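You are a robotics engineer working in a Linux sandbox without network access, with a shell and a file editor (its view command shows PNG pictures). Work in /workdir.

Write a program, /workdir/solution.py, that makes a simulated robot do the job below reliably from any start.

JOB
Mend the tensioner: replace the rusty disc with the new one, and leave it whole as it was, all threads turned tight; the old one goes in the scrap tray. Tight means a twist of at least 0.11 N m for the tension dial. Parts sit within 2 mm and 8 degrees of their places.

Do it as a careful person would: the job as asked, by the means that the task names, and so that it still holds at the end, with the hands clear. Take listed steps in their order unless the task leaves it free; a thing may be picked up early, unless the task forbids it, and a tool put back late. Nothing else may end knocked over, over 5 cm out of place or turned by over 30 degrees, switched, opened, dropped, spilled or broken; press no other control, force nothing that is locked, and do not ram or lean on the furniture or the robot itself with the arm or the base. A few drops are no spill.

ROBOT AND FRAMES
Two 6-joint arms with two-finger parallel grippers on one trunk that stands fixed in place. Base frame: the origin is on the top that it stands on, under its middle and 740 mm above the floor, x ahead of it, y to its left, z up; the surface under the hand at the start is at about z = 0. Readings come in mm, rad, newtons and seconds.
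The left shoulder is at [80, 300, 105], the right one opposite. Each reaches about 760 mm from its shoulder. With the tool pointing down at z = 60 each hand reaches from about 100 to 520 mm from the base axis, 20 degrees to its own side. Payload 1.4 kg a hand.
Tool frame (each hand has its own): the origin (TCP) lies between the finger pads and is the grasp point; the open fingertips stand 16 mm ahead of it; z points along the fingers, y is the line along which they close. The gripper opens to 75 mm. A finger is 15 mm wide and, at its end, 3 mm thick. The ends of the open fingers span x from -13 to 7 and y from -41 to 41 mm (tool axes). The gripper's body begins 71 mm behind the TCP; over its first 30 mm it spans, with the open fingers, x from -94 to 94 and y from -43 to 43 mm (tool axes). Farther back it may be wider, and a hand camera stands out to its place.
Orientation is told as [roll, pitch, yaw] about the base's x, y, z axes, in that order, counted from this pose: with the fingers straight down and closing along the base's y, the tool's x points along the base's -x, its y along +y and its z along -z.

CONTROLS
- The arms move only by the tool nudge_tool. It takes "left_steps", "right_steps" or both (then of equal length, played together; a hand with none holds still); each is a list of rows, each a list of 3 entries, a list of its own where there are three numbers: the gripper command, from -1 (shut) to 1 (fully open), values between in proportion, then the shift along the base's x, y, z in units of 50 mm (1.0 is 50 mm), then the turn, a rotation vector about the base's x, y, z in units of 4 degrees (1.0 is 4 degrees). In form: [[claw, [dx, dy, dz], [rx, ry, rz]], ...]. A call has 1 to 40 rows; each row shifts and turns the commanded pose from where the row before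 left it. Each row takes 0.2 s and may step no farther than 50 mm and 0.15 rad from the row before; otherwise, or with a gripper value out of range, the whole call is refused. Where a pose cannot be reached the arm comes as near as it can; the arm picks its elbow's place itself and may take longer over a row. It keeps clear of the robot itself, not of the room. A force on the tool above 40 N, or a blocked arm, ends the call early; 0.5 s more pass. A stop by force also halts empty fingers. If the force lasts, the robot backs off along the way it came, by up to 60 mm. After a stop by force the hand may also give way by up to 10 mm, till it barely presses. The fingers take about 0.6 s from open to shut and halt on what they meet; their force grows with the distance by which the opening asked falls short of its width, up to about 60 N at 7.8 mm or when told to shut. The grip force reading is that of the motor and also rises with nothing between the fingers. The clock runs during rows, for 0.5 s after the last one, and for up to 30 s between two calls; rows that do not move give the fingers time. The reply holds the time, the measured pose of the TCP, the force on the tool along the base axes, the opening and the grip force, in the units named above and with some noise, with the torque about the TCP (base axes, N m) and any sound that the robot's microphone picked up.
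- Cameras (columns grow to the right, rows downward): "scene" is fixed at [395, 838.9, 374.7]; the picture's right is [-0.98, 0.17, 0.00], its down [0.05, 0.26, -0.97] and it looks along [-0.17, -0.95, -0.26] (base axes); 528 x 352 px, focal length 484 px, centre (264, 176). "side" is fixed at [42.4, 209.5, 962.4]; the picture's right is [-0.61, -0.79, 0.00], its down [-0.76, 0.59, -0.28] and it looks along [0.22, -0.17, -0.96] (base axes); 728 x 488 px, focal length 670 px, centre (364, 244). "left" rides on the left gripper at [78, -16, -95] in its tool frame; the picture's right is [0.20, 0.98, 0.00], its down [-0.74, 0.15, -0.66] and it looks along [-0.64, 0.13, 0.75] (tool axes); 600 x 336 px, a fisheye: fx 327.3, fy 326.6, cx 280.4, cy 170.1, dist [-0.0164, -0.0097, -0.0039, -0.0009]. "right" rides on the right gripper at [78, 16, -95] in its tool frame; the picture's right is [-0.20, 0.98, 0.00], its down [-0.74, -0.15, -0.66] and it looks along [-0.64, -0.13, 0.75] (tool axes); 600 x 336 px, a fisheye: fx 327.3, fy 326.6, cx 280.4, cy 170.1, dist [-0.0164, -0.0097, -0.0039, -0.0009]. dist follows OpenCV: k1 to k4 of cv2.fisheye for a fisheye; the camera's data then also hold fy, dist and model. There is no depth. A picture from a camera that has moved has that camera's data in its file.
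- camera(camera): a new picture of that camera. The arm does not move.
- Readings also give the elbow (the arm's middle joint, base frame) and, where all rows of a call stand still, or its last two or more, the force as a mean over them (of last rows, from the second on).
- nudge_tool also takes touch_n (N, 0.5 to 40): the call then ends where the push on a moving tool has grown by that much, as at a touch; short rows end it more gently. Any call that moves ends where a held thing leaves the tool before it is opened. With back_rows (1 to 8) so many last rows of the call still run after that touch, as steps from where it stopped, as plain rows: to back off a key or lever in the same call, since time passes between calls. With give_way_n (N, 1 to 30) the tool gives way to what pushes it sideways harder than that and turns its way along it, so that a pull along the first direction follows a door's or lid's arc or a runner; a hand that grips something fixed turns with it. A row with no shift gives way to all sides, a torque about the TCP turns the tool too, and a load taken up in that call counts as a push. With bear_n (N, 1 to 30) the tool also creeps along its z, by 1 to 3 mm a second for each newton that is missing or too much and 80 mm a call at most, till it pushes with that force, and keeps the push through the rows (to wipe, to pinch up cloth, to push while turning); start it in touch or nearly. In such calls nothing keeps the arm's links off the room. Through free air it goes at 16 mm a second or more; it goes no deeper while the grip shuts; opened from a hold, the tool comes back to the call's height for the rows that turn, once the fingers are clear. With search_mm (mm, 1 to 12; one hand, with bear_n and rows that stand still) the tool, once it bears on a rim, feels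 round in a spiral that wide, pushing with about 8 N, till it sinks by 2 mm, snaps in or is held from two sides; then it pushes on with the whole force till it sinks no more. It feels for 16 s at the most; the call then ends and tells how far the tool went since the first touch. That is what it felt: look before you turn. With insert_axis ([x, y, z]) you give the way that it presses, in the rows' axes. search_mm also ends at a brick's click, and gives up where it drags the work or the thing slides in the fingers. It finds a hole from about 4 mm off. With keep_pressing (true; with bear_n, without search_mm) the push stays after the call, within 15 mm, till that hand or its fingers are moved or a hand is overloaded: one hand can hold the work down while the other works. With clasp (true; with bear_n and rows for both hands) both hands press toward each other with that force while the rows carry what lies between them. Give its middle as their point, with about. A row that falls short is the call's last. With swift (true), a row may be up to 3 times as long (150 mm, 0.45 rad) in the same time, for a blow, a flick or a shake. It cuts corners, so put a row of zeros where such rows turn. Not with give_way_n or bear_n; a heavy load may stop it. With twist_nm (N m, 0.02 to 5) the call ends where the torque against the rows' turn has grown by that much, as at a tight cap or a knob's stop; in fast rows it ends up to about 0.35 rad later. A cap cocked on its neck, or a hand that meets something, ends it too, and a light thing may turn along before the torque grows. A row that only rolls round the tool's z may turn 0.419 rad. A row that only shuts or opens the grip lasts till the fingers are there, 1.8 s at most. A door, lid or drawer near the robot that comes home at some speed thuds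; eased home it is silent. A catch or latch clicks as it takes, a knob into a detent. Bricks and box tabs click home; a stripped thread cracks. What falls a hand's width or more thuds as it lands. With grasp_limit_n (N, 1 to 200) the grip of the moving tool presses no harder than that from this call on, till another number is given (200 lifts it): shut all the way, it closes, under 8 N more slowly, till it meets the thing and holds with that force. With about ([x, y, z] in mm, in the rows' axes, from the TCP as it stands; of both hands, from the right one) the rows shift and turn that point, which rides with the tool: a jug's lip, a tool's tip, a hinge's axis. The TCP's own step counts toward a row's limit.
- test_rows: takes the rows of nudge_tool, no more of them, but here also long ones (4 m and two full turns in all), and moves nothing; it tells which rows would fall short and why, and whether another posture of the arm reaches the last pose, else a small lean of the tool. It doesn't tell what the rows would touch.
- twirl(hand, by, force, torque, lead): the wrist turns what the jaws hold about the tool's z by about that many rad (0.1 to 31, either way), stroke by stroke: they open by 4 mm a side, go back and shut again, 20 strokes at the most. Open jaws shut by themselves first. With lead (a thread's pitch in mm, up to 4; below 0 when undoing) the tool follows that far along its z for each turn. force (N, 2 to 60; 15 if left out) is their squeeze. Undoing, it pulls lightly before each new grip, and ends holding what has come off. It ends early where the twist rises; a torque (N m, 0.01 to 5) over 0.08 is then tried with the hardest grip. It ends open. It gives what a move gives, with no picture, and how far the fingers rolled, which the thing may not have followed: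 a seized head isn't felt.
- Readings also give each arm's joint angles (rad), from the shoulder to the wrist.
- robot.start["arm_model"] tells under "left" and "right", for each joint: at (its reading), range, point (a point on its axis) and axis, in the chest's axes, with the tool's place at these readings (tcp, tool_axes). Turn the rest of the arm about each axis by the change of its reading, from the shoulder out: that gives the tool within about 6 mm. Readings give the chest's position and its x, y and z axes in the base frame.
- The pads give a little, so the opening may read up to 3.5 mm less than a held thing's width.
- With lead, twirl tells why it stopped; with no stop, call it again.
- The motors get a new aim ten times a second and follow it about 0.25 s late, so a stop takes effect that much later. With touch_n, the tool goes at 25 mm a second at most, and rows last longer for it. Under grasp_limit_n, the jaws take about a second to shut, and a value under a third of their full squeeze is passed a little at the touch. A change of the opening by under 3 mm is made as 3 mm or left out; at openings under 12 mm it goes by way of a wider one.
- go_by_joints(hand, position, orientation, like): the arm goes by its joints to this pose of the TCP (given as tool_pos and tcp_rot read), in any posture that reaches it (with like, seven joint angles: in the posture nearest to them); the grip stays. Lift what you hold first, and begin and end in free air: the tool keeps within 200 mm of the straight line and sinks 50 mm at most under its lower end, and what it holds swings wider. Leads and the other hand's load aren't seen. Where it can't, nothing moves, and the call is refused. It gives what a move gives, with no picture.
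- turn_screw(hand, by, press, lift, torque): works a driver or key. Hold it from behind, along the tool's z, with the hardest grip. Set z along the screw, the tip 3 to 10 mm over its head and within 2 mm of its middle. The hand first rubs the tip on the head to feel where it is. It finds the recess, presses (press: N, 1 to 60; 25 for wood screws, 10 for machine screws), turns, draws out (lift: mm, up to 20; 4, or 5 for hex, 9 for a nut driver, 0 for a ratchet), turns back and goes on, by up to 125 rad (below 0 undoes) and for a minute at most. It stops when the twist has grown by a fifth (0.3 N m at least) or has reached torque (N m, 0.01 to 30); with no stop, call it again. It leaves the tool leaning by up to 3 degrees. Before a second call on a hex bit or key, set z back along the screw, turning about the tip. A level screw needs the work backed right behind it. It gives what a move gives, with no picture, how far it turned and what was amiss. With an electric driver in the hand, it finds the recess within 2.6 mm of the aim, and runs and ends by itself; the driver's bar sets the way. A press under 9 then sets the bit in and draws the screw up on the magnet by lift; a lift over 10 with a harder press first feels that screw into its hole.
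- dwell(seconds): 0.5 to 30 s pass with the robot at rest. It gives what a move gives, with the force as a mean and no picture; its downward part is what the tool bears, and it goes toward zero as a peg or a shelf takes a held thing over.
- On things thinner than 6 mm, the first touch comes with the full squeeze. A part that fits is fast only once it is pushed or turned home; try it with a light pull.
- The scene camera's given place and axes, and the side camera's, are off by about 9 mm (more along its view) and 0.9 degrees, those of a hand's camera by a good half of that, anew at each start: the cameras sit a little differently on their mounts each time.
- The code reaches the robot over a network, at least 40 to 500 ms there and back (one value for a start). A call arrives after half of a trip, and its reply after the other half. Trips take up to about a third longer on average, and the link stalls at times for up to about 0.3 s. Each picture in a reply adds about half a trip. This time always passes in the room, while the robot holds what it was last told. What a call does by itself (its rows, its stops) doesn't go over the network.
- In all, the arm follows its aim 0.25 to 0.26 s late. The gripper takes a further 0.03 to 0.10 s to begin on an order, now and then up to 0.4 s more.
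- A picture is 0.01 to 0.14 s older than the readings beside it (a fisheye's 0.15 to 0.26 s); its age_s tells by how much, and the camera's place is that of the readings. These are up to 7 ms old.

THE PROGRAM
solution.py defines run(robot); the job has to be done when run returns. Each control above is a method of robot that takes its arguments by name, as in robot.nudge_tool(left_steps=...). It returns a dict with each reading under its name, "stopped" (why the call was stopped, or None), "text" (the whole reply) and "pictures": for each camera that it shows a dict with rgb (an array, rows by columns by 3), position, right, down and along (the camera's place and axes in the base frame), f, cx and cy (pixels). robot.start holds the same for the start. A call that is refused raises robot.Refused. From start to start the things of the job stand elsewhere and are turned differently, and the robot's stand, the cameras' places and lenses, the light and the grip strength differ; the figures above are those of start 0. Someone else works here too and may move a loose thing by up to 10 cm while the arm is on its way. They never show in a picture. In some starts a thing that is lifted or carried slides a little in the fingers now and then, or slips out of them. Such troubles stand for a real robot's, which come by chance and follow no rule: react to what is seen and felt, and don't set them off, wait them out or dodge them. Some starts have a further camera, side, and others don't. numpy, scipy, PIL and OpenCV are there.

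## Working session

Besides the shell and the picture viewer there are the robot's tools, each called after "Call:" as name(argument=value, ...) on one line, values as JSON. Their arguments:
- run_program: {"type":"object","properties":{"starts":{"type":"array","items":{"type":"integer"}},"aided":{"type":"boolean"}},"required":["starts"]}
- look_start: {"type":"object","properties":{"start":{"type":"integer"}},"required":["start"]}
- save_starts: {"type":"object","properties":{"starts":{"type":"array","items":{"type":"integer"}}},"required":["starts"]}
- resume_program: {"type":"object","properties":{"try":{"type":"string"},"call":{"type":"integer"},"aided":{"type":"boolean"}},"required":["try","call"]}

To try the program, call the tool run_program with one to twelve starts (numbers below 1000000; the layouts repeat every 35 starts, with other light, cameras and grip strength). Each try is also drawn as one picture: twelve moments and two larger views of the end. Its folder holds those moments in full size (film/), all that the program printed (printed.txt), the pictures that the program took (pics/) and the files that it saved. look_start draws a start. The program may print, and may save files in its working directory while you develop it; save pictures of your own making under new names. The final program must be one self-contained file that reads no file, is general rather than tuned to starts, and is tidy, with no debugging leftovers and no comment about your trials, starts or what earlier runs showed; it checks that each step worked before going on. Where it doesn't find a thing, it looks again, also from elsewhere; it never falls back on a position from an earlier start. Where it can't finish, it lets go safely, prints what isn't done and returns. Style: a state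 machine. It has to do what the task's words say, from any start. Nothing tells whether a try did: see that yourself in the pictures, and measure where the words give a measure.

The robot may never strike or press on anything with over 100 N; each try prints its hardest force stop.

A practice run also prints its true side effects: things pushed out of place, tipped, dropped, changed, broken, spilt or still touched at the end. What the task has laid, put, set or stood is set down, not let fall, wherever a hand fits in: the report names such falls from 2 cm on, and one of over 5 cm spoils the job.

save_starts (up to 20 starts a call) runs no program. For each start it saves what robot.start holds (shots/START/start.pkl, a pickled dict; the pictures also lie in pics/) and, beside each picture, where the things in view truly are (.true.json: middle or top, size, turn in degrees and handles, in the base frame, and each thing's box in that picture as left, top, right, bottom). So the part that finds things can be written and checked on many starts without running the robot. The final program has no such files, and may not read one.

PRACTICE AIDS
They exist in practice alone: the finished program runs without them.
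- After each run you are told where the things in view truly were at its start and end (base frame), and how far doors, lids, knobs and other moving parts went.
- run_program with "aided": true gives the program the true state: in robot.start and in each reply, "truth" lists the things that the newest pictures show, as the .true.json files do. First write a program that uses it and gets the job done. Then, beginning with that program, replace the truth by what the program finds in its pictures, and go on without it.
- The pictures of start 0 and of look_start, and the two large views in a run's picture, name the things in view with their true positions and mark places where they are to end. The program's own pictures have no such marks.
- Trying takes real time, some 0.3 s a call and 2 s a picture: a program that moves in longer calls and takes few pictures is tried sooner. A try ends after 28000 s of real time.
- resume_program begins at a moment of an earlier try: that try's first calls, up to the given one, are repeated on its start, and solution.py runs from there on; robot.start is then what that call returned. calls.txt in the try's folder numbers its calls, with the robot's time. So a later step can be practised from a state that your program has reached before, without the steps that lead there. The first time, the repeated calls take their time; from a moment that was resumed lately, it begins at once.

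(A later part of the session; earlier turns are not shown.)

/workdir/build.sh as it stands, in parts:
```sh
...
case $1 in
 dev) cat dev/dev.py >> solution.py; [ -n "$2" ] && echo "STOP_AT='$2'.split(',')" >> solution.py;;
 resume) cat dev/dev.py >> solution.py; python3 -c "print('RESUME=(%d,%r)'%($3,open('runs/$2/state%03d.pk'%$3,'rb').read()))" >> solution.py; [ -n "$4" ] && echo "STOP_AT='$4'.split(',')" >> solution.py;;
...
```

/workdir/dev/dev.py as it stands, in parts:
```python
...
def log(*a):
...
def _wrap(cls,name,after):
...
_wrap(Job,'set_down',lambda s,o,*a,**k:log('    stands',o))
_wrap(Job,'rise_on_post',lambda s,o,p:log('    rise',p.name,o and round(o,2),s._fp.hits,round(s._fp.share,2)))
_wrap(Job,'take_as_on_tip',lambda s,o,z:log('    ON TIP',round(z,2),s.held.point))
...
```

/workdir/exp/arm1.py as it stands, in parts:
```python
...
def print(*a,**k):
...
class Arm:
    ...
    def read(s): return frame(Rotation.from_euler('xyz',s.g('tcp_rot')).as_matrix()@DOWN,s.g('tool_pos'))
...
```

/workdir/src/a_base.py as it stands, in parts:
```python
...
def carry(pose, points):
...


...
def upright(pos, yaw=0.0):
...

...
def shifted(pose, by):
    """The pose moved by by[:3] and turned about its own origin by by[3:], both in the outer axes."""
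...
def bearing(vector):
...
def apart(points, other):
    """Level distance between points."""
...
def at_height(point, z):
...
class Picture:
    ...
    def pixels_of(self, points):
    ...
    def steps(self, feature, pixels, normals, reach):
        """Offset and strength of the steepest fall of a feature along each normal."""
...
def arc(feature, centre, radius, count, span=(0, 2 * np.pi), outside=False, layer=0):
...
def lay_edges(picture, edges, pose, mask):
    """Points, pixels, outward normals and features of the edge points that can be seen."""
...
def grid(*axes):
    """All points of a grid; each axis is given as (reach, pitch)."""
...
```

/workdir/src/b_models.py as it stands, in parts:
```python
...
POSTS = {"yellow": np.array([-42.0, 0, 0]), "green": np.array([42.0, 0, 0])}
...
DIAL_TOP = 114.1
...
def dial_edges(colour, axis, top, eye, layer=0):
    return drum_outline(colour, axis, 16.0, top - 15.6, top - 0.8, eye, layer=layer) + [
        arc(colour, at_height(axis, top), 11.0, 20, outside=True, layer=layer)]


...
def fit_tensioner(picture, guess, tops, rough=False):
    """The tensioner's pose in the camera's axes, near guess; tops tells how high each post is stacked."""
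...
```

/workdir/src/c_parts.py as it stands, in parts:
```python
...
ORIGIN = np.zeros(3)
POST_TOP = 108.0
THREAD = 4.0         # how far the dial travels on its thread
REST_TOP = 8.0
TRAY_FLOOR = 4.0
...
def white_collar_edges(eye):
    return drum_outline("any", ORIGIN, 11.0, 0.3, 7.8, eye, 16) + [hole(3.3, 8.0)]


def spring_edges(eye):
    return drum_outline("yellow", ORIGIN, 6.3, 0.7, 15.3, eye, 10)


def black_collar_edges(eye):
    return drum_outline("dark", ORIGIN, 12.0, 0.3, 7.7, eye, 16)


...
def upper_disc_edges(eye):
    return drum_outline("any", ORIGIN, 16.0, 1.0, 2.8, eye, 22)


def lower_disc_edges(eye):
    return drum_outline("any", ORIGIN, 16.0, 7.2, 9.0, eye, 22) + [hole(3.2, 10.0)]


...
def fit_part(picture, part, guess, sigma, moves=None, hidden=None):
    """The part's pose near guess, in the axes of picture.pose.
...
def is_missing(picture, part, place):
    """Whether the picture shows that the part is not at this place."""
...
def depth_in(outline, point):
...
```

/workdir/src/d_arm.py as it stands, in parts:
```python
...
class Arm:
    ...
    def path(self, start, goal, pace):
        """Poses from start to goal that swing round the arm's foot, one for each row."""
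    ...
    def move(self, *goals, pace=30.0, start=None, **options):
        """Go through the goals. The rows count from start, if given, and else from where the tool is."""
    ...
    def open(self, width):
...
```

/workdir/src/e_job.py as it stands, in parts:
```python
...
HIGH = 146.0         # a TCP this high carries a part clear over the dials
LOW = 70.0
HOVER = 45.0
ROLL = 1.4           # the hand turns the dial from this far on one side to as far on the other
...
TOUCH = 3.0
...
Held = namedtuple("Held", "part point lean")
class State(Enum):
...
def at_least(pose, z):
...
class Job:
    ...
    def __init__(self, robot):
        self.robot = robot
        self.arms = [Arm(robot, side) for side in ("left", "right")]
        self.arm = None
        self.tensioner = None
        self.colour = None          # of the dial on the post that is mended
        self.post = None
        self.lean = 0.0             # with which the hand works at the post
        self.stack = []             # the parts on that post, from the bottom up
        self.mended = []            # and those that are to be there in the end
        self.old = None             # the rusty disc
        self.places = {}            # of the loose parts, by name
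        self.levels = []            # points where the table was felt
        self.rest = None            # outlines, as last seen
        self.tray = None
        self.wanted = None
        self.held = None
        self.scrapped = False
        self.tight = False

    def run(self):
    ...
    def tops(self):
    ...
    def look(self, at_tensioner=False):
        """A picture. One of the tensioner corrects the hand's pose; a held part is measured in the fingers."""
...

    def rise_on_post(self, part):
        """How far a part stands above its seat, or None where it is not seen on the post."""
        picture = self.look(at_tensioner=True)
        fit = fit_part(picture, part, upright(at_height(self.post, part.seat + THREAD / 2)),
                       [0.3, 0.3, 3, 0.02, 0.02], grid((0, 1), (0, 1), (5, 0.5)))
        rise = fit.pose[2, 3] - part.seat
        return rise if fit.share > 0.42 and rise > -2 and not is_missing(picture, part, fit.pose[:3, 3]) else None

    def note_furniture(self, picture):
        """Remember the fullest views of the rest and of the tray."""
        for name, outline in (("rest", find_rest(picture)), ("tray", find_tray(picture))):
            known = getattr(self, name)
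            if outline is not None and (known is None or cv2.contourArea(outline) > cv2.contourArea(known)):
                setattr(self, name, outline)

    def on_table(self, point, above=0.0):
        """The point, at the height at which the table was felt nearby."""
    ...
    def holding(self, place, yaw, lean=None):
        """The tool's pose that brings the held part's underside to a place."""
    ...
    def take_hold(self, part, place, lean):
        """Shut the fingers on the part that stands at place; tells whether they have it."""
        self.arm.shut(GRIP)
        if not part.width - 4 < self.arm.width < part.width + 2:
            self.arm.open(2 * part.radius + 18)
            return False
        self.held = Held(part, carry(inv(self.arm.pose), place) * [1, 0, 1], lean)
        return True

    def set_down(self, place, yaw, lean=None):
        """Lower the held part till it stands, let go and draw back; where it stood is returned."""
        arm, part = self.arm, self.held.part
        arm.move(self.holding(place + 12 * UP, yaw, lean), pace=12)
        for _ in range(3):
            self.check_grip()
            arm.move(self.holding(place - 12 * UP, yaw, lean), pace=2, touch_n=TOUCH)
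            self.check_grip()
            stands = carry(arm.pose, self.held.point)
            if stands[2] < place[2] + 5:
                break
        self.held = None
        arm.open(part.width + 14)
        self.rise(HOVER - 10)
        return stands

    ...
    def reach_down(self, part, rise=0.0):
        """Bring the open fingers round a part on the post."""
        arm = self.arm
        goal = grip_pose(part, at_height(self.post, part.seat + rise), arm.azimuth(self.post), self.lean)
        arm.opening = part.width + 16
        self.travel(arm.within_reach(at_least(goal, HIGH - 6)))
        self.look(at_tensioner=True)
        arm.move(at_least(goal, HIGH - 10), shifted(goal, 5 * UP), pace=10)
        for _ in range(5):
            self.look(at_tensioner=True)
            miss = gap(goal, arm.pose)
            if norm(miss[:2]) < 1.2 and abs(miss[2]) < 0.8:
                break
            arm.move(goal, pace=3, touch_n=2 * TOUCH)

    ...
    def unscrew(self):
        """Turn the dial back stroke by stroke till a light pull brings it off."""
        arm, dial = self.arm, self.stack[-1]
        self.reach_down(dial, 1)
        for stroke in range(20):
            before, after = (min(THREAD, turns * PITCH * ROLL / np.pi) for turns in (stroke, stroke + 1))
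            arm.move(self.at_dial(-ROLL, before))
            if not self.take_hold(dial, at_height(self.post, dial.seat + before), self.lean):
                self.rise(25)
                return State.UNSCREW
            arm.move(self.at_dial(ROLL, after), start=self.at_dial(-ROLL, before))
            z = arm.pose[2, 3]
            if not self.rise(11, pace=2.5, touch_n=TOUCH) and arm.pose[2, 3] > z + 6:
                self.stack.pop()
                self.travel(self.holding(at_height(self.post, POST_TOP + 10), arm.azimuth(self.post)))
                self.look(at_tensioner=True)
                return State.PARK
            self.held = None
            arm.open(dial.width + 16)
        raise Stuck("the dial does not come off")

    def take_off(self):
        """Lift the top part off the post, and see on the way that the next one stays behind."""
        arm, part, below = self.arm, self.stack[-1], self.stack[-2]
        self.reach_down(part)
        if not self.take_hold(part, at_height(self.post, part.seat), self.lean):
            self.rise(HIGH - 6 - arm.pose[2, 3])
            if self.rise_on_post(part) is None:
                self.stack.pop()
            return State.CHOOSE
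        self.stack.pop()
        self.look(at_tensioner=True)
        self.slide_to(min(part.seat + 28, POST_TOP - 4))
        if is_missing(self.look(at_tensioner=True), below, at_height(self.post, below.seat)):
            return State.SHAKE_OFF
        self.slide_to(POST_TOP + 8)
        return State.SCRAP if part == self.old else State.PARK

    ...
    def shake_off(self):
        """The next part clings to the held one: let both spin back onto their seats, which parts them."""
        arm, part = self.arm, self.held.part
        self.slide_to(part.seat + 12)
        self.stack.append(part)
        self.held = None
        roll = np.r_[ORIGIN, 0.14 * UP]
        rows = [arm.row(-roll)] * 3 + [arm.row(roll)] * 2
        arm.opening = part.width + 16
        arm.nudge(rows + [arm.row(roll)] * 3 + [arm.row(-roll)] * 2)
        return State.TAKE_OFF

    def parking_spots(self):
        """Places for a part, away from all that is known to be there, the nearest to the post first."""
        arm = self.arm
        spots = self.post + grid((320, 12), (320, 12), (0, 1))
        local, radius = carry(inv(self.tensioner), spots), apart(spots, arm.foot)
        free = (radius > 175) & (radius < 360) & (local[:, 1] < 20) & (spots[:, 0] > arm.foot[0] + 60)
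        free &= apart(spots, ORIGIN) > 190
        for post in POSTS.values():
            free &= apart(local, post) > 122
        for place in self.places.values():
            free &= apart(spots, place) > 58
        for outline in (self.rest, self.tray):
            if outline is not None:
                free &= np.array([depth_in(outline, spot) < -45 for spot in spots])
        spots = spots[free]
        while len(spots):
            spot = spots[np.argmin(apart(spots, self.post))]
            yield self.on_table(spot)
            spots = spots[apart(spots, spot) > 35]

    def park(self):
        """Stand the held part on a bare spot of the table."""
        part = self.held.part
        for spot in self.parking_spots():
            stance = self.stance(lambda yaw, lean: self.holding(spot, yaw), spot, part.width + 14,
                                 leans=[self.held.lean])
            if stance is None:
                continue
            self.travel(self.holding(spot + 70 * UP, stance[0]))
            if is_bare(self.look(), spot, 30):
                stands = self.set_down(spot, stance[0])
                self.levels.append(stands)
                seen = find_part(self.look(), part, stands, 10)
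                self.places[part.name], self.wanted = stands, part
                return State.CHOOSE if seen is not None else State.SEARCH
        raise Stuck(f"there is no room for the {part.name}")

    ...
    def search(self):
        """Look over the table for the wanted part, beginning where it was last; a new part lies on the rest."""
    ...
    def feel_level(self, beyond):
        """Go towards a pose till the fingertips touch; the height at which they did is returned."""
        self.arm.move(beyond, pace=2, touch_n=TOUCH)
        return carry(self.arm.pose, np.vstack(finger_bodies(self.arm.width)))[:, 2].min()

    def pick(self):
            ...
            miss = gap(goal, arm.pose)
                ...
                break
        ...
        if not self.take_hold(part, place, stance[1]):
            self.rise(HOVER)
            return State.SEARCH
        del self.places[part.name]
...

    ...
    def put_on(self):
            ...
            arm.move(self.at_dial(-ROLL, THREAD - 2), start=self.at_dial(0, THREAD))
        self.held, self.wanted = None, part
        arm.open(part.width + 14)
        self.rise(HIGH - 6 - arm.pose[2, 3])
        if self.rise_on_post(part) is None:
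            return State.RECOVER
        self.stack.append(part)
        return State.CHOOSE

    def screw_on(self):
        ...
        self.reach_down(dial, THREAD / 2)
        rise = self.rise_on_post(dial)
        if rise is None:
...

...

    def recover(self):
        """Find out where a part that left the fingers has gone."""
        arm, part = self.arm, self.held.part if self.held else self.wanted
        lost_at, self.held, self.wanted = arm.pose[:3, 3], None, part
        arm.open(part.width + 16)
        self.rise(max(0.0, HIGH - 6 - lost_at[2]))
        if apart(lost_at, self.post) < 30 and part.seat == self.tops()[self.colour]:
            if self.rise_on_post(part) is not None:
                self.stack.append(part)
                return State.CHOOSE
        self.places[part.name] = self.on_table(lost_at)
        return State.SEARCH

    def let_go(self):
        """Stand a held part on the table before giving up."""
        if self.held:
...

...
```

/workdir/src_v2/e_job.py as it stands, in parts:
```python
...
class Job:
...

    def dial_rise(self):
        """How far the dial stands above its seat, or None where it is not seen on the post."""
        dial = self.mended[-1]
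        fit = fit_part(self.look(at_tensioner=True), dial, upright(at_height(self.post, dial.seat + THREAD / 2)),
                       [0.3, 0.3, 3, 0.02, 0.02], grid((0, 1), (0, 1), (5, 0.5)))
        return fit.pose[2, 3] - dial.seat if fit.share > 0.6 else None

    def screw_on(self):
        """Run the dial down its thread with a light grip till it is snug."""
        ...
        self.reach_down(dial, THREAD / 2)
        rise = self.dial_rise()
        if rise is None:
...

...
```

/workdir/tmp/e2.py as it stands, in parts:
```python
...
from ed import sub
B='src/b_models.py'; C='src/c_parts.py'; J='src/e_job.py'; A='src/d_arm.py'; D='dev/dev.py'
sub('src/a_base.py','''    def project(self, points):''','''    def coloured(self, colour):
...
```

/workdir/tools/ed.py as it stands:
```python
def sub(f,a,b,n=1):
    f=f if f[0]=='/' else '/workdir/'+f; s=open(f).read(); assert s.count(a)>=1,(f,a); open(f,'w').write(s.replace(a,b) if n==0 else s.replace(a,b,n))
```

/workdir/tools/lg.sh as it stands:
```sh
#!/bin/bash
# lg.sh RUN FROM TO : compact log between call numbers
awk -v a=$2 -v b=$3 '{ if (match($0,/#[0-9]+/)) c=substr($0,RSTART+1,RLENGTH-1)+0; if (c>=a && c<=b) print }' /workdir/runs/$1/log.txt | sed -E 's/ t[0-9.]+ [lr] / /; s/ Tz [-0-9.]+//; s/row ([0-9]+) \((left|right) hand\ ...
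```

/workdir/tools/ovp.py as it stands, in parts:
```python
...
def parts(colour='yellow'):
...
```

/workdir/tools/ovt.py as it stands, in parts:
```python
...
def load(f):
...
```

```bash
cd /workdir && cat > tools/sum.sh <<'E'
#!/bin/bash
# sum.sh RUN... : states and notable events
for r in "$@"; do echo "#### $r"; grep -E "^==|missing.*True|ON TIP|rise |left the|level |tensioner \[|heard|out of reach|Error" /workdir/runs/$r/log.txt | sed -E 's/^== ([A-Z_]+) at call ([0-9]+) ?(.*)/\1@\2(\3)/; s/tension //; s/^ +//; s/ t[0-9.]+ [lr] n.* w / w/; s/\(\)//; s/tensioner \[.*lean/lean/; s/ rest .*//; s/expected /\//; s/rise [a-z ]+ ([-0-9N])/rise \1/' | cut -c1-130 | tr '\n' ' ' | sed -E 's/ +/ /g'; echo; done
E
chmod +x tools/sum.sh; tools/sum.sh 028_start34 028_start17 028_start4 028_start6; grep -c . runs/028_start17/log.txt; grep "bare\|stance\|tensioner \[" runs/028_start17/log.txt | cut -c1-250 | head -50
```

```text
#### 028_start34
SURVEY@0 CALIBRATE@5 lean 0.0 UNSCREW@21 PARK@78(dial) TAKE_OFF@86 PARK@97(spring collar) TAKE_OFF@105 PARK@116(spring) TAKE_OFF@124 PARK@135(release collar) TAKE_OFF@143 PARK@154(upper disc) TAKE_OFF@162 SCRAP@173(rusty disc) SEARCH@184(new disc) PICK@187(new disc) level 10.6 /8.46 PUT_ON@200(new disc) rise -0.21 46 0.82 PICK@211(upper disc) level 2.18 /1.77 PUT_ON@223(upper disc) rise -0.48 37 0.84 PICK@234(release collar) level 0.96 /0.5 SEARCH@242(release collar) PICK@245(release collar) level 0.42 /0.43 SEARCH@253(release collar) PICK@256(release collar) level 0.82 /0.43 SEARCH@264(release collar) PICK@267(release collar) level 0.77 /0.42 PUT_ON@277(release collar) rise 7.99 19 0.47 PICK@288(spring) level 0.12 /-1.21 SEARCH@298(spring) PICK@301(spring) SEARCH@305(spring) PICK@308(spring) SEARCH@312(spring) PICK@315(spring) level 0.47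 /-1.23 PUT_ON@329(spring) rise -1.6 20 0.71 PICK@342(spring collar) level 2.14 /2.42 PUT_ON@352(spring collar) rise -0.98 37 0.71 PICK@363(dial) level 0.95 /-0.05 PUT_ON@375(dial) ON TIP 108.35 [ 0.95 -0.01 19.92] ON TIP 107.53 [ 1.21 -0.08 19.44] rise 3.57 54 0.96 SCREW_ON@395 rise 3.48 56 1.0 rise -0.16 55 0.98 TIGHTEN@447 rise -0.23 55 0.98 RETREAT@454 
#### 028_start17
SURVEY@0 CALIBRATE@5 lean 0.0 UNSCREW@18 PARK@75(dial) TAKE_OFF@83 PARK@100(spring collar) TAKE_OFF@108 PARK@121(spring) SEARCH@129(spring) TAKE_OFF@132 PARK@147(release collar) LET_GO@147(release collar) PARK@147(release collar) RETREAT@147(release collar) 
#### 028_start4
SURVEY@0 CALIBRATE@5 lean 0.0 UNSCREW@21 PARK@78(dial) TAKE_OFF@86 PARK@97(spring collar) TAKE_OFF@105 PARK@118(spring) TAKE_OFF@126 PARK@143(release collar) TAKE_OFF@151 PARK@169(upper disc) TAKE_OFF@177 SCRAP@195(rusty disc) #200 w30.8 left hand out of reach, approached as far as the arm can:row 11 (row 11: joint 4 at its end (1 is at the shoulder); sh SCRAP@201(rusty disc) SEARCH@212(new disc) PICK@215(new disc) level 9.55 /8.26 PUT_ON@227(new disc) rise -0.56 46 0.82 PICK@236(upper disc) level 1.02 /0.93 PUT_ON@248(upper disc) rise -0.93 33 0.75 PICK@261(release collar) level 3.21 /2.13 PUT_ON@275(release collar) rise 8.51 20 0.5 PICK@284(spring) level 0.19 /-0.64 PUT_ON@296(spring) rise -1.69 20 0.71 PICK@316(spring collar) level 0.56 /0.33 PUT_ON@328(spring collar) rise -1.52 39 0.75 PICK@337(dial) level 1.97 /0.43 PUT_ON@347(dial) rise 3.92 56 1.0 SCREW_ON@359 rise 3.99 56 1.0 rise 0.31 56 1.0 TIGHTEN@408 rise 0.15 55 0.98 RETREAT@415 
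#### 028_start6
SURVEY@0 CALIBRATE@5 lean 0.0 UNSCREW@21 PARK@80(dial) TAKE_OFF@88 PARK@99(spring collar) TAKE_OFF@107 PARK@118(spring) TAKE_OFF@126 PARK@144(release collar) TAKE_OFF@152 missing rusty disc True 13 0.0 SHAKE_OFF@166(upper disc) TAKE_OFF@168 PARK@185(upper disc) TAKE_OFF@193 SCRAP@210(rusty disc) SEARCH@223(new disc) PICK@226(new disc) level 14.07 /10.27 PUT_ON@240(new disc) ON TIP 112.31 [-2.17 -0.17 24. ] rise -0.45 46 0.82 PICK@265(upper disc) level 0.43 /0.0 PUT_ON@277(upper disc) rise -0.16 30 0.68 PICK@290(release collar) level 1.18 /0.28 SEARCH@298(release collar) PICK@301(release collar) level 1.36 /0.21 SEARCH@309(release collar) PICK@312(release collar) level 1.05 /0.21 PUT_ON@324(release collar) rise 8.01 21 0.53 PICK@335(spring) level 1.59 /0.67 PUT_ON@347(spring) rise -1.46 21 0.75 PICK@356(spring collar) level 2.01 /1.43 PUT_ON@368(spring collar) rise -0.67 34 0.65 PICK@377(dial) level 3.73 /3.1 PUT_ON@389(dial) ON TIP 108.97 [-0.29 -0.02 20.71] rise 3.89 55 0.98 SCREW_ON@416 rise 3.66 56 1.0 rise -0.04 56 1.0 TIGHTEN@461 rise -0.07 56 1.0 RETREAT@468 
183
    tensioner [232.   190.62   0.  ] -90.13608084833615 yellow 46 lean 0.0 rest ((179.9146728515625, 423.5458984375), (71.25702667236328, 73.50931549072266), 20.91533660888672) tray ((260.2240905761719, -35.52044677734375), (96.83272552490234, 135.28
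    stance [244.1  484.62   0.  ] [0. 0.]
    bare [244.1  484.62   0.  ] True
    stance [136.1  496.62   1.2 ] [0. 0.]
    bare [136.1  496.62   1.2 ] True
    stance [196.1  520.62   1.54] [0. 0.]
    bare [196.1  520.62   1.54] True
```

```bash
cd /workdir && sh tools/lg.sh 028_start34 234 242; sh tools/lg.sh 028_start34 288 305;  sh tools/lg.sh 028_start6 226 242; python3 tools/ovp.py tmp/a.png 4 028_start34 237:release 241:release 291:tension\ spring 297:tension\ spring 304:tension\ spring 311:tension\ spring 300:tension\ spring 275:release
```

```text
 #234 look tens 188 tcp-post [1.95 0.33 138.16]
 missing upper disc False 32 1.0
 rise upper disc -0.48 37 0.84
== PICK at call 234 release collar
 stance [220.13 393.79 0.5 ] [0. 0.]
 #236 n12 [220.9 393.3 65.5] tilt [0.2 0.4] F [0.2, 0.8, 0.7] w 43.6 
 #237 look
 find release collar [220.13 393.79 0.5 ] 25 -> [219.36 393.37 0.35] (33, 0.82)
 #238 n6 [220.4 393. 24. ] tilt [0. 0.3] F [-0.5, 0.2, -0.1] w 43.6 
 #239 n10 [219.6 393.7 17.1] tilt [-0.1 -0.3] F [0.8, -0.8, -0.5] w 43.6 tn=3.0 STOP6 
 level 0.96 expected 0.5
 #240 n2 [220.1 393.8 18. ] tilt [0.1 -0.1] F [0.1, -0.3, 0.6] w 43.6 
 #241 look
 find release collar [219.36 393.37 0.96] 8 -> None (18, 0.45)
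 #242 n7 [220.1 394.2 68. ] tilt [-0. -0.1] F [-0.5, 0.1, 0.0] w 43.6 
== SEARCH at call 242 release collar
 #288 look tens 195 tcp-post [0.21 -0.97 139.35]
 missing release collar False 32 0.78
 rise release collar 7.99 19 0.47
== PICK at call 288 tension spring
 stance [306.15 382.18 -1.21] [0. 0.]
 #290 n11 [306.2 381.1 65.8] tilt [0. 0.] F [-0.2, -0.2, 1.1] w 33.4 
 #291 look
 find tension spring [306.15 382.18 -1.21] 25 -> [305.21 382.2 -1.24] (18, 0.64)
 #292 n6 [305.5 381.9 23.9] tilt [0. 0.] F [0.1, -0.7, 0.7] w 33.4 
 #293 n11 [306.2 382.5 16.1] tilt [-0.2 -0. ] F [-0.2, 0.6, 0.1] w 33.4 tn=3.0 STOP7 
 level 0.12 expected -1.21
 #294 n3 [305.4 382.2 17.2] tilt [-0.2 -0. ] F [0.3, -0.8, -1.1] w 33.4 
 #295 look
 find tension spring [305.21 382.2 0.12] 8 -> [304.62 382.09 0.05] (19, 0.68)
 #296 n2 [304.5 381.5 19.1] tilt [-0.1 -0.3] F [0.4, 0.2, 0.2] w 33.4 
 #297 look
 find tension spring [304.62 382.09 0.12] 8 -> None (17, 0.61)
 #298 n7 [304.9 382. 70.6] tilt [-0.1 -0.4] F [0.4, 1.0, -0.4] w 33.4 
== SEARCH at call 298 tension spring
 #300 n6 [266.3 384.2 148.3] tilt [0. -0.2] F [-0.2, -0.2, -0.4] w 75.0 
 #301 look
 find tension spring [304.62 382.09 -1.21] 150 -> [303.87 382.1 -1.22] (20, 0.71)
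== PICK at call 301 tension spring
 stance [303.87 382.1 -1.22] [0. 0.]
 #303 n6 [303.7 384.6 66. ] tilt [0.5 0.4] F [0.4, 1.4, 0.8] w 33.0 
 #304 look
 find tension spring [303.87 382.1 -1.22] 25 -> None (15, 0.54)
 #305 n2 [303.2 383.5 68. ] tilt [0.3 0.3] F [1.0, -0.2, -0.1] w 33.0 
== SEARCH at call 305 tension spring
 #226 look
 find new disc [225.09 -12.37 10.35] 22 -> [225.2 -11.98 10.27] (50, 0.89)
== PICK at call 226 new disc
 stance [225.2 -11.98 10.27] [0. 0.]
 #228 n6 [227.2 -10.7 77.3] tilt [0.2 0.2] F [0.8, -0.1, 0.3] w 52.0 
 #229 look
 find new disc [225.2 -11.98 10.27] 25 -> [223.7 -10.93 10.1 ] (56, 1.0)
 #230 n6 [222. -12.4 34.1] tilt [0.2 0.1] F [0.6, 1.4, 0.5] w 52.0 
 #231 n11 [222.9 -10.3 30.1] tilt [0.2 0.1] F [0.7, 0.6, 0.6] w 52.0 tn=3.0 STOP7 
 level 14.07 expected 10.27
 #232 n3 [223. -12. 30.2] tilt [-0.3 -0.4] F [0.4, 0.1, -0.5] w 52.0 
 #233 look
 find new disc [223.7 -10.93 14.07] 8 -> [222.12 -13.62 13.66] (43, 0.77)
 #234 n3 [223.1 -12.6 31.7] tilt [-0.2 -0.3] F [0.2, 0.7, -0.9] w 52.0 
 #235 look
 find new disc [222.12 -13.62 14.07] 8 -> [222.61 -13.56 13.64] (48, 0.86)
 #236 n2 [223.2 -12.7 32.9] tilt [0. -0.] F [-1.0, 0.5, 0.4] w 52.0 
 #237 look
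 find new disc [222.61 -13.56 14.07] 8 -> [222.31 -13.8 13.68] (39, 0.7)
 #238 n1 [222. -13.4 33.8] tilt [0.1 -0. ] F [-0.5, -0.2, -0.1] w 31.0 gl=28.0 
 #239 look held 35/0.78 pt [0.95 0.41 19.7 ]
 #240 n4 [222.7 -13.4 52.1] tilt [-0.1 -0.3] F [0.2, 0.5, -0.8] w 31.0 
== PUT_ON at call 240 new disc
 #241 n11 [298.2 -101.5 143.7] tilt [0.1 0.4] F [-0.9, -0.6, -0.5] w 31.0 
 #242 look tens 188 tcp-post [-1.43 2.91 143.89] held 27/0.60 pt [0.87 0.26 19.7 ] rel [-2.17 2.59 124.19]Traceback (most recent call last):
  File "/workdir/tools/ovp.py", line 25, in <module>
    c,_,name=a.partition(':'); d,p,rgb=load(f'runs/{sys.argv[3]}/{int(c):03d}.pkl'); P=parts()
                                       ~~~~^^^^^^^^^^^^^^^^^^^^^^^^^^^^^^^^^^^^^^^^
  File "/workdir/tools/ovt.py", line 7, in load
    d=pickle.load(open(f,'rb')); raw=list(d['pictures'].values())[0]; p=Picture(raw); p.pose=d['cam']
                  ~~~~^^^^^^^^
FileNotFoundError: [Errno 2] No such file or directory: 'runs/028_start34/300.pkl'
```

```bash
cd /workdir && python3 tools/ovp.py tmp/a.png 4 028_start34 237:release 241:release 252:release 275:release 291:tension\ spring 297:tension\ spring 304:tension\ spring 311:tension\ spring;  python3 tools/tr.py 028_start6 "new disc" 226-242; python3 tools/ovp.py tmp/b.png 3 028_start6 229:new 233:new 237:new
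```

```text
226 SEARCH tcp z 148.9
229 PICK tcp z 77.3
233 PICK tcp z 30.2 | new disc [217.0, -28.0, 13.0] tilt 180 z [8.0, 18.0]
235 PICK tcp z 31.7 | new disc [217.0, -28.0, 13.0] tilt 180 z [8.0, 18.0]
237 PICK tcp z 32.9 | new disc [217.0, -28.0, 13.0] tilt 180 z [8.0, 18.0]
239 PICK tcp z 33.8 | new disc [216.0, -29.0, 13.0] tilt 180 z [8.0, 18.0]
242 PUT_ON tcp z 143.7 | new disc [292.0, -112.0, 126.0] tilt 179 z [121.0, 131.0]Traceback (most recent call last):
  File "/workdir/tools/ovp.py", line 25, in <module>
    c,_,name=a.partition(':'); d,p,rgb=load(f'runs/{sys.argv[3]}/{int(c):03d}.pkl'); P=parts()
                                       ~~~~^^^^^^^^^^^^^^^^^^^^^^^^^^^^^^^^^^^^^^^^
  File "/workdir/tools/ovt.py", line 7, in load
    d=pickle.load(open(f,'rb')); raw=list(d['pictures'].values())[0]; p=Picture(raw); p.pose=d['cam']
                  ~~~~^^^^^^^^
FileNotFoundError: [Errno 2] No such file or directory: 'runs/028_start34/275.pkl'
```

View /workdir/tmp/a.png

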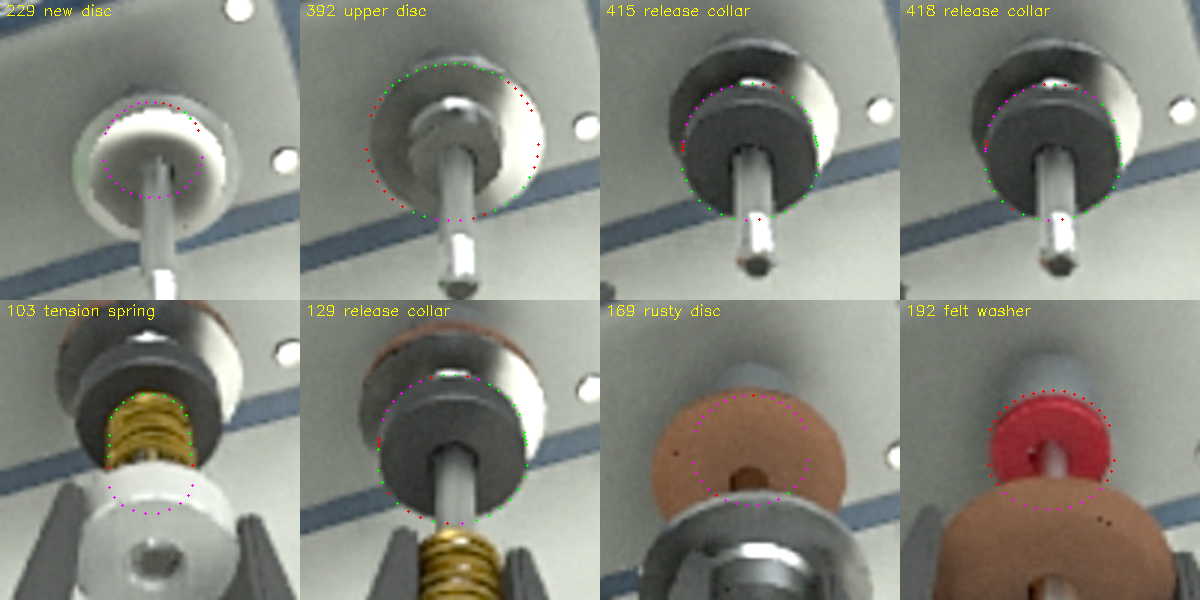

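```bash
cd /workdir && python3 tools/ovp.py tmp/a.png 4 028_start34 237:release 241:release 252:release 274:release 291:tension\ spring 297:tension\ spring 304:tension\ spring 311:tension\ spring; python3 tools/mp.py tmp/b.png 2 1 runs/028_start6/229.pkl runs/028_start6/233.pkl runs/028_start17/016.pkl runs/028_start17/132.pkl; ls runs/028_start17/*.pkl | tr '\n' ' ' | sed 's#runs/028_start17/##g'
```

```text
002.pkl 004.pkl 006.pkl 009.pkl 012.pkl 015.pkl 018.pkl 020.pkl 022.pkl 024.pkl 075.pkl 078.pkl 083.pkl 085.pkl 087.pkl 089.pkl 091.pkl 093.pkl 095.pkl 097.pkl 099.pkl 103.pkl 108.pkl 110.pkl 112.pkl 114.pkl 116.pkl 118.pkl 120.pkl 124.pkl 129.pkl 132.pkl 134.pkl 136.pkl 138.pkl 140.pkl 142.pkl 144.pkl 146.pkl Traceback (most recent call last):
  File "/workdir/tools/mp.py", line 5, in <module>
    d=pickle.load(open(f,'rb')); im=list(d['pictures'].values())[0]['rgb'][...,::-1]
                  ~~~~^^^^^^^^
FileNotFoundError: [Errno 2] No such file or directory: 'runs/028_start17/016.pkl'
```

View /workdir/tmp/a.png

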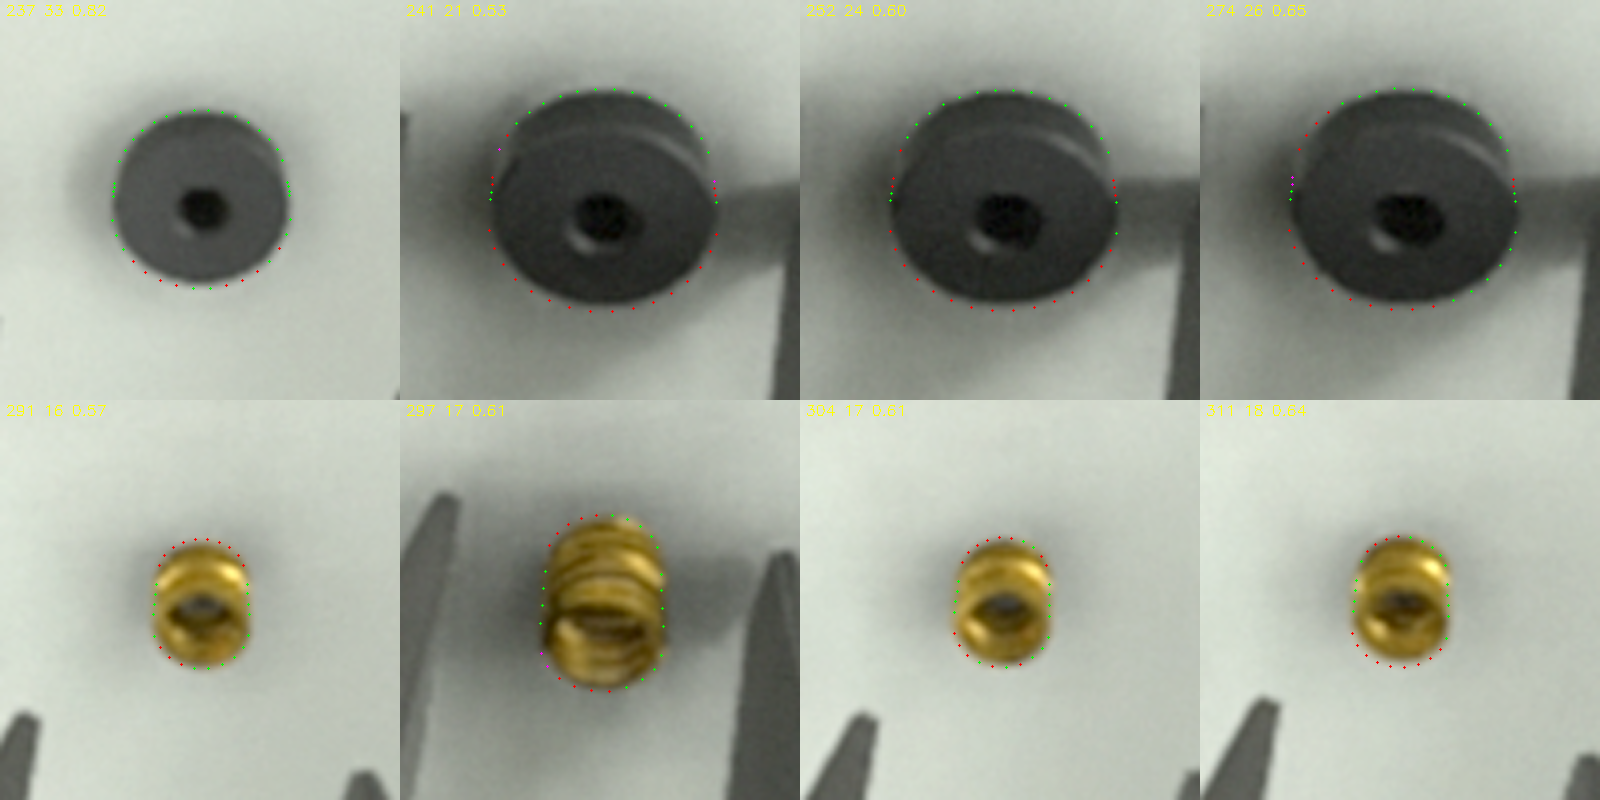

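```bash
cd /workdir && cat > tools/shape.py <<'E'
import sys,glob; sys.path.insert(0,'/workdir/tools')
from ovp import *
from scipy.optimize import least_squares
P=parts()
def model(feature,q,eye,count):
    rf,zf,rt,zt=q; t=eye[:2]; mid=bearing(t); half=np.arccos(min(.99,rf/max(norm(t),1e-6)))
    return [arc(feature,[0,0,zf],rf,count,(mid-.9*half,mid+.9*half)),arc(feature,[0,0,zt],rt,count,(mid+1.1*half,mid+2*np.pi-1.1*half))]
S={'release collar':('dark',[12,.3,12,7.7]),'tension spring':('yellow',[6.3,.7,6.3,15.3]),'spring collar':('any',[11,.3,11,7.8]),'upper disc':('any',[16,1,16,2.8]),'new disc':('any',[16,7.2,16,9]),'tension dial':('yellow',[16,.5,16,15.3])}
data={n:[] for n in S}
for r in sys.argv[1:]:
  for f in sorted(glob.glob(f'runs/{r}/*.pkl')):
    d=pickle.load(open(f,'rb'))
    if d['state']=='PICK' and not d['held']:
        d,p,rgb=load(f)
        c=[(apart(v,d['pose'][:3,3]),n) for n,v in d['places'].items() if n in S]
        if not c or min(c)[0]>8: continue
        n=min(c)[1]; fit=fit_part(p,P[n],upright(d['places'][n]),[3,3,.3,.01,.01],grid((4,1),(4,1),(0,1)))
        if fit.share>.4: data[n].append((p,fit.pose,2.0))
    elif d['state']=='TAKE_OFF' and not d['held'] and d['pose'][2,3]>125:
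        d,p,rgb=load(f); post=carry(d['W'],POSTS['yellow'])
        if apart(post,d['pose'][:3,3])>8: continue
        nxt=pickle.load(open(next(g for g in sorted(glob.glob(f'runs/{r}/*.pkl')) if g>f and pickle.load(open(g,'rb'))['held']),'rb'))['held'][0]
        if nxt not in S: continue
        fit=fit_tensioner(p,inv(p.pose)@d['W'],{'yellow':P[nxt].seat+P[nxt].height,'green':DIAL_TOP}); p.pose=d['W']@inv(fit.pose)
        data[nxt].append((p,upright(at_height(post,P[nxt].seat)),0.3))
for n,(ft,q0) in S.items():
    q=np.array(q0,float); D=data[n]; X=np.zeros((len(D),2))
    for it in range(3):
        obs=[]
        for (p,pose,sg),x in zip(D,X):
            cam=inv(p.pose)@shifted(pose,np.r_[x,0]); eye=inv(cam)[:3,3]; E=model(ft,q,eye,16); pts=np.vstack([e.points for e in E])
            a,px,nr,_=lay_edges(p,E,cam,p.hidden); idx=[int(np.argmin(norm(pts-b,axis=1))) for b in a]
            o,st=p.steps(ft,px,nr,3); k=st>.04
            obs.append((eye,np.array(idx)[k],nr[k],((px*nr).sum(1)+o)[k]))
        def res(v):
            out=[(v[:4]-q0)/[1,1,1,1]]
            for (p,pose,sg),x,(eye,idx,nr,tg) in zip(D,v[4:].reshape(-1,2),obs):
                pts=np.vstack([e.points for e in model(ft,v[:4],eye,16)])[idx]
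                out+=[(p.pixels_of(carry(shifted(pose,np.r_[x,0]),pts))*nr).sum(1)-tg,x/sg]
            return np.concatenate(out)
        s=least_squares(res,np.r_[q,X.ravel()],loss='cauchy',f_scale=.6); q=s.x[:4]; X=s.x[4:].reshape(-1,2)
    print(n,len(D),sum(d[2]<1 for d in D),q0,'->',q.round(2),'med',np.median(abs(s.fun)).round(2),'in.8',(abs(s.fun)<.8).mean().round(2),flush=True)
E
timeout 560 python3 tools/shape.py 028_start34 028_start4 028_start6 016_start7 016_start9; python3 tools/mp.py tmp/b.png 2 1 runs/028_start6/229.pkl runs/028_start6/233.pkl runs/028_start17/006.pkl runs/028_start17/132.pkl
```

```text
release collar 30 5 [12, 0.3, 12, 7.7] -> [11.72  0.04 11.83  7.22] med 0.1 in.8 0.97
tension spring 28 5 [6.3, 0.7, 6.3, 15.3] -> [ 5.99  0.53  5.99 14.95] med 0.27 in.8 0.89
spring collar 24 5 [11, 0.3, 11, 7.8] -> [10.93  0.17 10.86  7.62] med 0.21 in.8 0.9
upper disc 21 6 [16, 1, 16, 2.8] -> [16.15  0.81 16.06  1.75] med 0.17 in.8 0.88
new disc 17 0 [16, 7.2, 16, 9] -> [15.93  7.27 16.02  8.5 ] med 0.22 in.8 0.82
tension dial 14 0 [16, 0.5, 16, 15.3] -> [16.05  0.65 15.96 15.06] med 0.13 in.8 0.99
```

View /workdir/tmp/b.png

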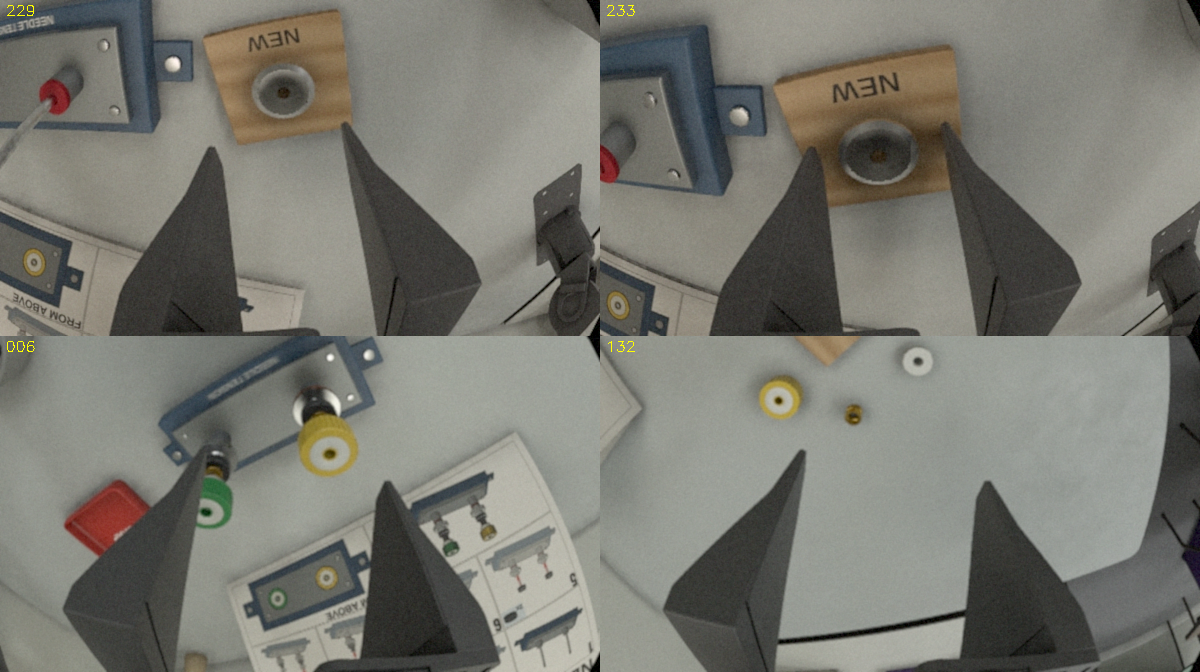

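```bash
cd /workdir && cat > tmp/e3.py <<'E'
import sys; sys.path.insert(0,'/workdir/tools')
from ed import sub
B='src/b_models.py'; C='src/c_parts.py'; J='src/e_job.py'; A='src/d_arm.py'; D='dev/dev.py'
sub(C,'ORIGIN, 11.0, 0.3, 7.8','ORIGIN, 10.9, 0.2, 7.6')
sub(C,'ORIGIN, 6.3, 0.7, 15.3','ORIGIN, 6.0, 0.55, 14.95')
sub(C,'ORIGIN, 12.0, 0.3, 7.7','ORIGIN, 11.8, 0.1, 7.25')
sub(C,'ORIGIN, 16.0, 1.0, 2.8','ORIGIN, 16.1, 0.8, 1.8')
sub(C,'ORIGIN, 16.0, 7.2, 9.0','ORIGIN, 16.0, 7.25, 8.5')
sub(B,'top - 15.6, top - 0.8','top - 15.5, top - 1.0')
sub(J,'''        fit = fit_part(picture, part, upright(at_height(self.post, part.seat + THREAD / 2)),
                       [0.3, 0.3, 3, 0.02, 0.02], grid((0, 1), (0, 1), (5, 0.5)))
''','''        play = THREAD / 2 if part == self.mended[-1] else 0.0
        fit = fit_part(picture, part, upright(at_height(self.post, part.seat + play)),
                       [0.3, 0.3, 1 + play, 0.02, 0.02], grid((0, 1), (0, 1), (1 + 2 * play, 0.5)))
''')
sub(J,'''        self.arm.move(beyond, pace=2, touch_n=TOUCH)
        return carry(''','''        self.arm.move(beyond, pace=2, touch_n=TOUCH)
        self.rise(-4, pace=2)
        return carry(''')
s=open(J).read()
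a=s.index('    def parking_spots('); b=s.index('    def park(')
s=s[:a]+'''    def parking_spots(self):
        """Places for a part, away from all that is known to be there: the roomy and the near ones first."""
        arm = self.arm
        spots = self.post + grid((420, 12), (420, 12), (0, 1))
        local, radius = carry(inv(self.tensioner), spots), apart(spots, arm.foot)
        margins = [radius - 175, (360 - radius) / 3, (20 - local[:, 1]) / 4, (spots[:, 0] - arm.foot[0] - 60) / 4,
                   apart(spots, ORIGIN) - 190]
        margins += [apart(local, post) - 122 for post in POSTS.values()]
        margins += [apart(spots, place) - 58 for place in self.places.values()]
        margins += [[-45 - depth_in(outline, spot) for spot in spots]
                    for outline in (self.rest, self.tray) if outline is not None]
        lack = np.maximum(-np.min(margins, 0), 0)
        spots = spots[np.argsort(apart(spots, self.post) + 25 * lack + 1e4 * (lack > 14))[:(lack <= 14).sum()]]
        while len(spots):
            yield self.on_table(spots[0])
            spots = spots[apart(spots, spots[0]) > 35]

'''+s[b:]
open(J,'w').write(s)
E
python3 tmp/e3.py && ./build.sh dev && cat > tools/evrise.py <<'E'
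import sys,glob; sys.path.insert(0,'/workdir/tools')
from ovp import *
P=parts(); order=['new disc','upper disc','release collar','tension spring','spring collar','tension dial']
def rise(p,post,part):
    play=2. if part.name=='tension dial' else 0.
    fit=fit_part(p,part,upright(at_height(post,part.seat+play)),[.3,.3,1+play,.02,.02],grid((0,1),(0,1),(1+2*play,.5)))
    return f"{fit.pose[2,3]-part.seat:+.1f}/{fit.share:.2f}{'M' if is_missing(p,part,fit.pose[:3,3]) else ' '}"
out={n:([],[]) for n in order}
for r in sys.argv[1:]:
    last=None
    for f in sorted(glob.glob(f'runs/{r}/*.pkl')):
        d=pickle.load(open(f,'rb'))
        if d['held']: last=d['held'][0]
        elif d['state']=='PUT_ON':
            d,p,rgb=load(f); post=carry(d['W'],POSTS['yellow']); part=P[last]
            fit=fit_tensioner(p,inv(p.pose)@d['W'],{'yellow':part.seat,'green':DIAL_TOP}); p.pose=d['W']@inv(fit.pose)
            out[last][0].append(rise(p,post,part))
            if last!=order[-1]: n=order[order.index(last)+1]; out[n][1].append(rise(p,post,P[n]))
for n in order: print(n,'\n  there ',*out[n][0],'\n  absent',*out[n][1])
E
python3 tools/evrise.py 027_start12 028_start34 028_start4 028_start6
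```

```text
1544 solution.py
new disc 
  there  +0.3/0.84  +0.3/0.80  +0.0/0.82  +0.2/0.82  
  absent
upper disc 
  there  +0.1/0.84  +0.2/0.86  +0.1/0.82  +0.6/0.68  
  absent -2.6/0.93  -2.7/0.95  -2.8/0.93  -2.8/0.95 
release collar 
  there  +0.7/0.70  -0.3/0.53  -0.0/0.42  -0.2/0.57  
  absent +1.7/0.33  +2.2/0.25  +2.1/0.30  +1.7/0.35 
tension spring 
  there  -1.6/0.57  -1.5/0.50  -1.5/0.50  
  absent -1.0/0.00M +1.0/0.00M -1.0/0.00M -1.0/0.00M
spring collar 
  there  -0.9/0.67  -1.1/0.65  -0.4/0.67  
  absent -0.2/0.29  -0.0/0.38  -0.2/0.33 
tension dial 
  there  +3.9/0.98  +4.2/1.00  +4.2/1.00  
  absent -3.0/0.00M -2.0/0.00M -3.0/0.00M
```

```bash
cd /workdir && cat > tmp/e4.py <<'E'
import sys; sys.path.insert(0,'/workdir/tools')
from ed import sub
B='src/b_models.py'; C='src/c_parts.py'; J='src/e_job.py'; A='src/d_arm.py'; D='dev/dev.py'
s=open(J).read()
a=s.index('    def rise_on_post('); b=s.index('    def note_furniture(')
s=s[:a]+'''    def dial_rise(self):
        """How far the dial stands above its seat, or None where it is not seen on the post."""
        dial = self.mended[-1]
        fit = fit_part(self.look(at_tensioner=True), dial, upright(at_height(self.post, dial.seat + THREAD / 2)),
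                       [0.3, 0.3, 3, 0.02, 0.02], grid((0, 1), (0, 1), (5, 0.5)))
        return fit.pose[2, 3] - dial.seat if fit.share > 0.6 else None

'''+s[b:]
s=s.replace('self.rise_on_post(dial)','self.dial_rise()')
open(J,'w').write(s)
sub(J,'''        if not part.width - 4 < self.arm.width < part.width + 2:
            self.arm.open(2 * part.radius + 18)
            return False
        self.held = Held(part, carry(inv(self.arm.pose), place) * [1, 0, 1], lean)
        return True
''','''        if part.width - 4 < self.arm.width < part.width + 2:
            self.held = Held(part, carry(inv(self.arm.pose), place) * [1, 0, 1], lean)
        return self.held is not None

    def open_and_rise(self, z):
        """Open the fingers a little and draw the hand up to this height."""
        self.held = None
        self.arm.open(max(self.arm.width, 14) + 14)
        self.rise(max(0.0, z - self.arm.pose[2, 3]))
''')
sub(J,'''        self.held = None
        arm.open(part.width + 14)
        self.rise(HOVER - 10)
        return stands''','''        self.open_and_rise(arm.pose[2, 3] + HOVER - 10)
        return stands''')
sub(J,"        arm, part = self.arm, self.held.part\n        arm.move(self.holding(place + 12","        arm = self.arm\n        arm.move(self.holding(place + 12")
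sub(J,'''                self.rise(25)
                return State.UNSCREW''','''                self.open_and_rise(OVER_POST)
                return State.UNSCREW''')
sub(J,'''            self.rise(HIGH - 6 - arm.pose[2, 3])
            if self.rise_on_post(part) is None:
                self.stack.pop()
            return State.CHOOSE''','''            if arm.width < POST_WIDTH + 2:
                self.stack.pop()
            self.open_and_rise(OVER_POST)
            return State.CHOOSE''')
sub(J,'''            self.rise(HOVER)
            return State.SEARCH''','''            self.open_and_rise(LOW)
            return State.SEARCH''')
sub(J,'''        self.held, self.wanted = None, part
        arm.open(part.width + 14)
        self.rise(HIGH - 6 - arm.pose[2, 3])
        if self.rise_on_post(part) is None:
            return State.RECOVER
        self.stack.append(part)
''','''        self.stack.append(part)
        self.open_and_rise(OVER_POST)
''')
s=open(J).read()
a=s.index('    def recover('); b=s.index('    def let_go(')
s=s[:a]+'''    def recover(self):
        """Find out where a part that left the fingers has gone: feel for it on the post, or else search."""
        part, lost_at = self.held.part, self.arm.pose[:3, 3]
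        self.open_and_rise(OVER_POST)
        if apart(lost_at, self.post) < 30 and part.seat == self.tops()[self.colour]:
            self.reach_down(part)
            there = self.take_hold(part, at_height(self.post, part.seat), self.lean)
            self.open_and_rise(OVER_POST)
            if there:
                self.stack.append(part)
                return State.CHOOSE
        self.places[part.name], self.wanted = self.on_table(lost_at), part
        return State.SEARCH

'''+s[b:]
s=s.replace('HIGH - 6','OVER_POST').replace('at_least(goal, HIGH - 10)','at_least(goal, OVER_POST - 4)').replace('''LOW = 70.0
''','''OVER_POST = 140.0
LOW = 70.0
''')
open(J,'w').write(s)
sub(C,'POST_TOP = 108.0\n','POST_TOP = 108.0\nPOST_WIDTH = 6.0\n')
sub(D,"_wrap(Job,'rise_on_post',lambda s,o,p:log('    rise',p.name,","_wrap(Job,'dial_rise',lambda s,o:log('    rise dial',")
E
python3 tmp/e4.py && ./build.sh dev && grep -n "rise_on_post" solution.py
```

```text
1543 solution.py
```

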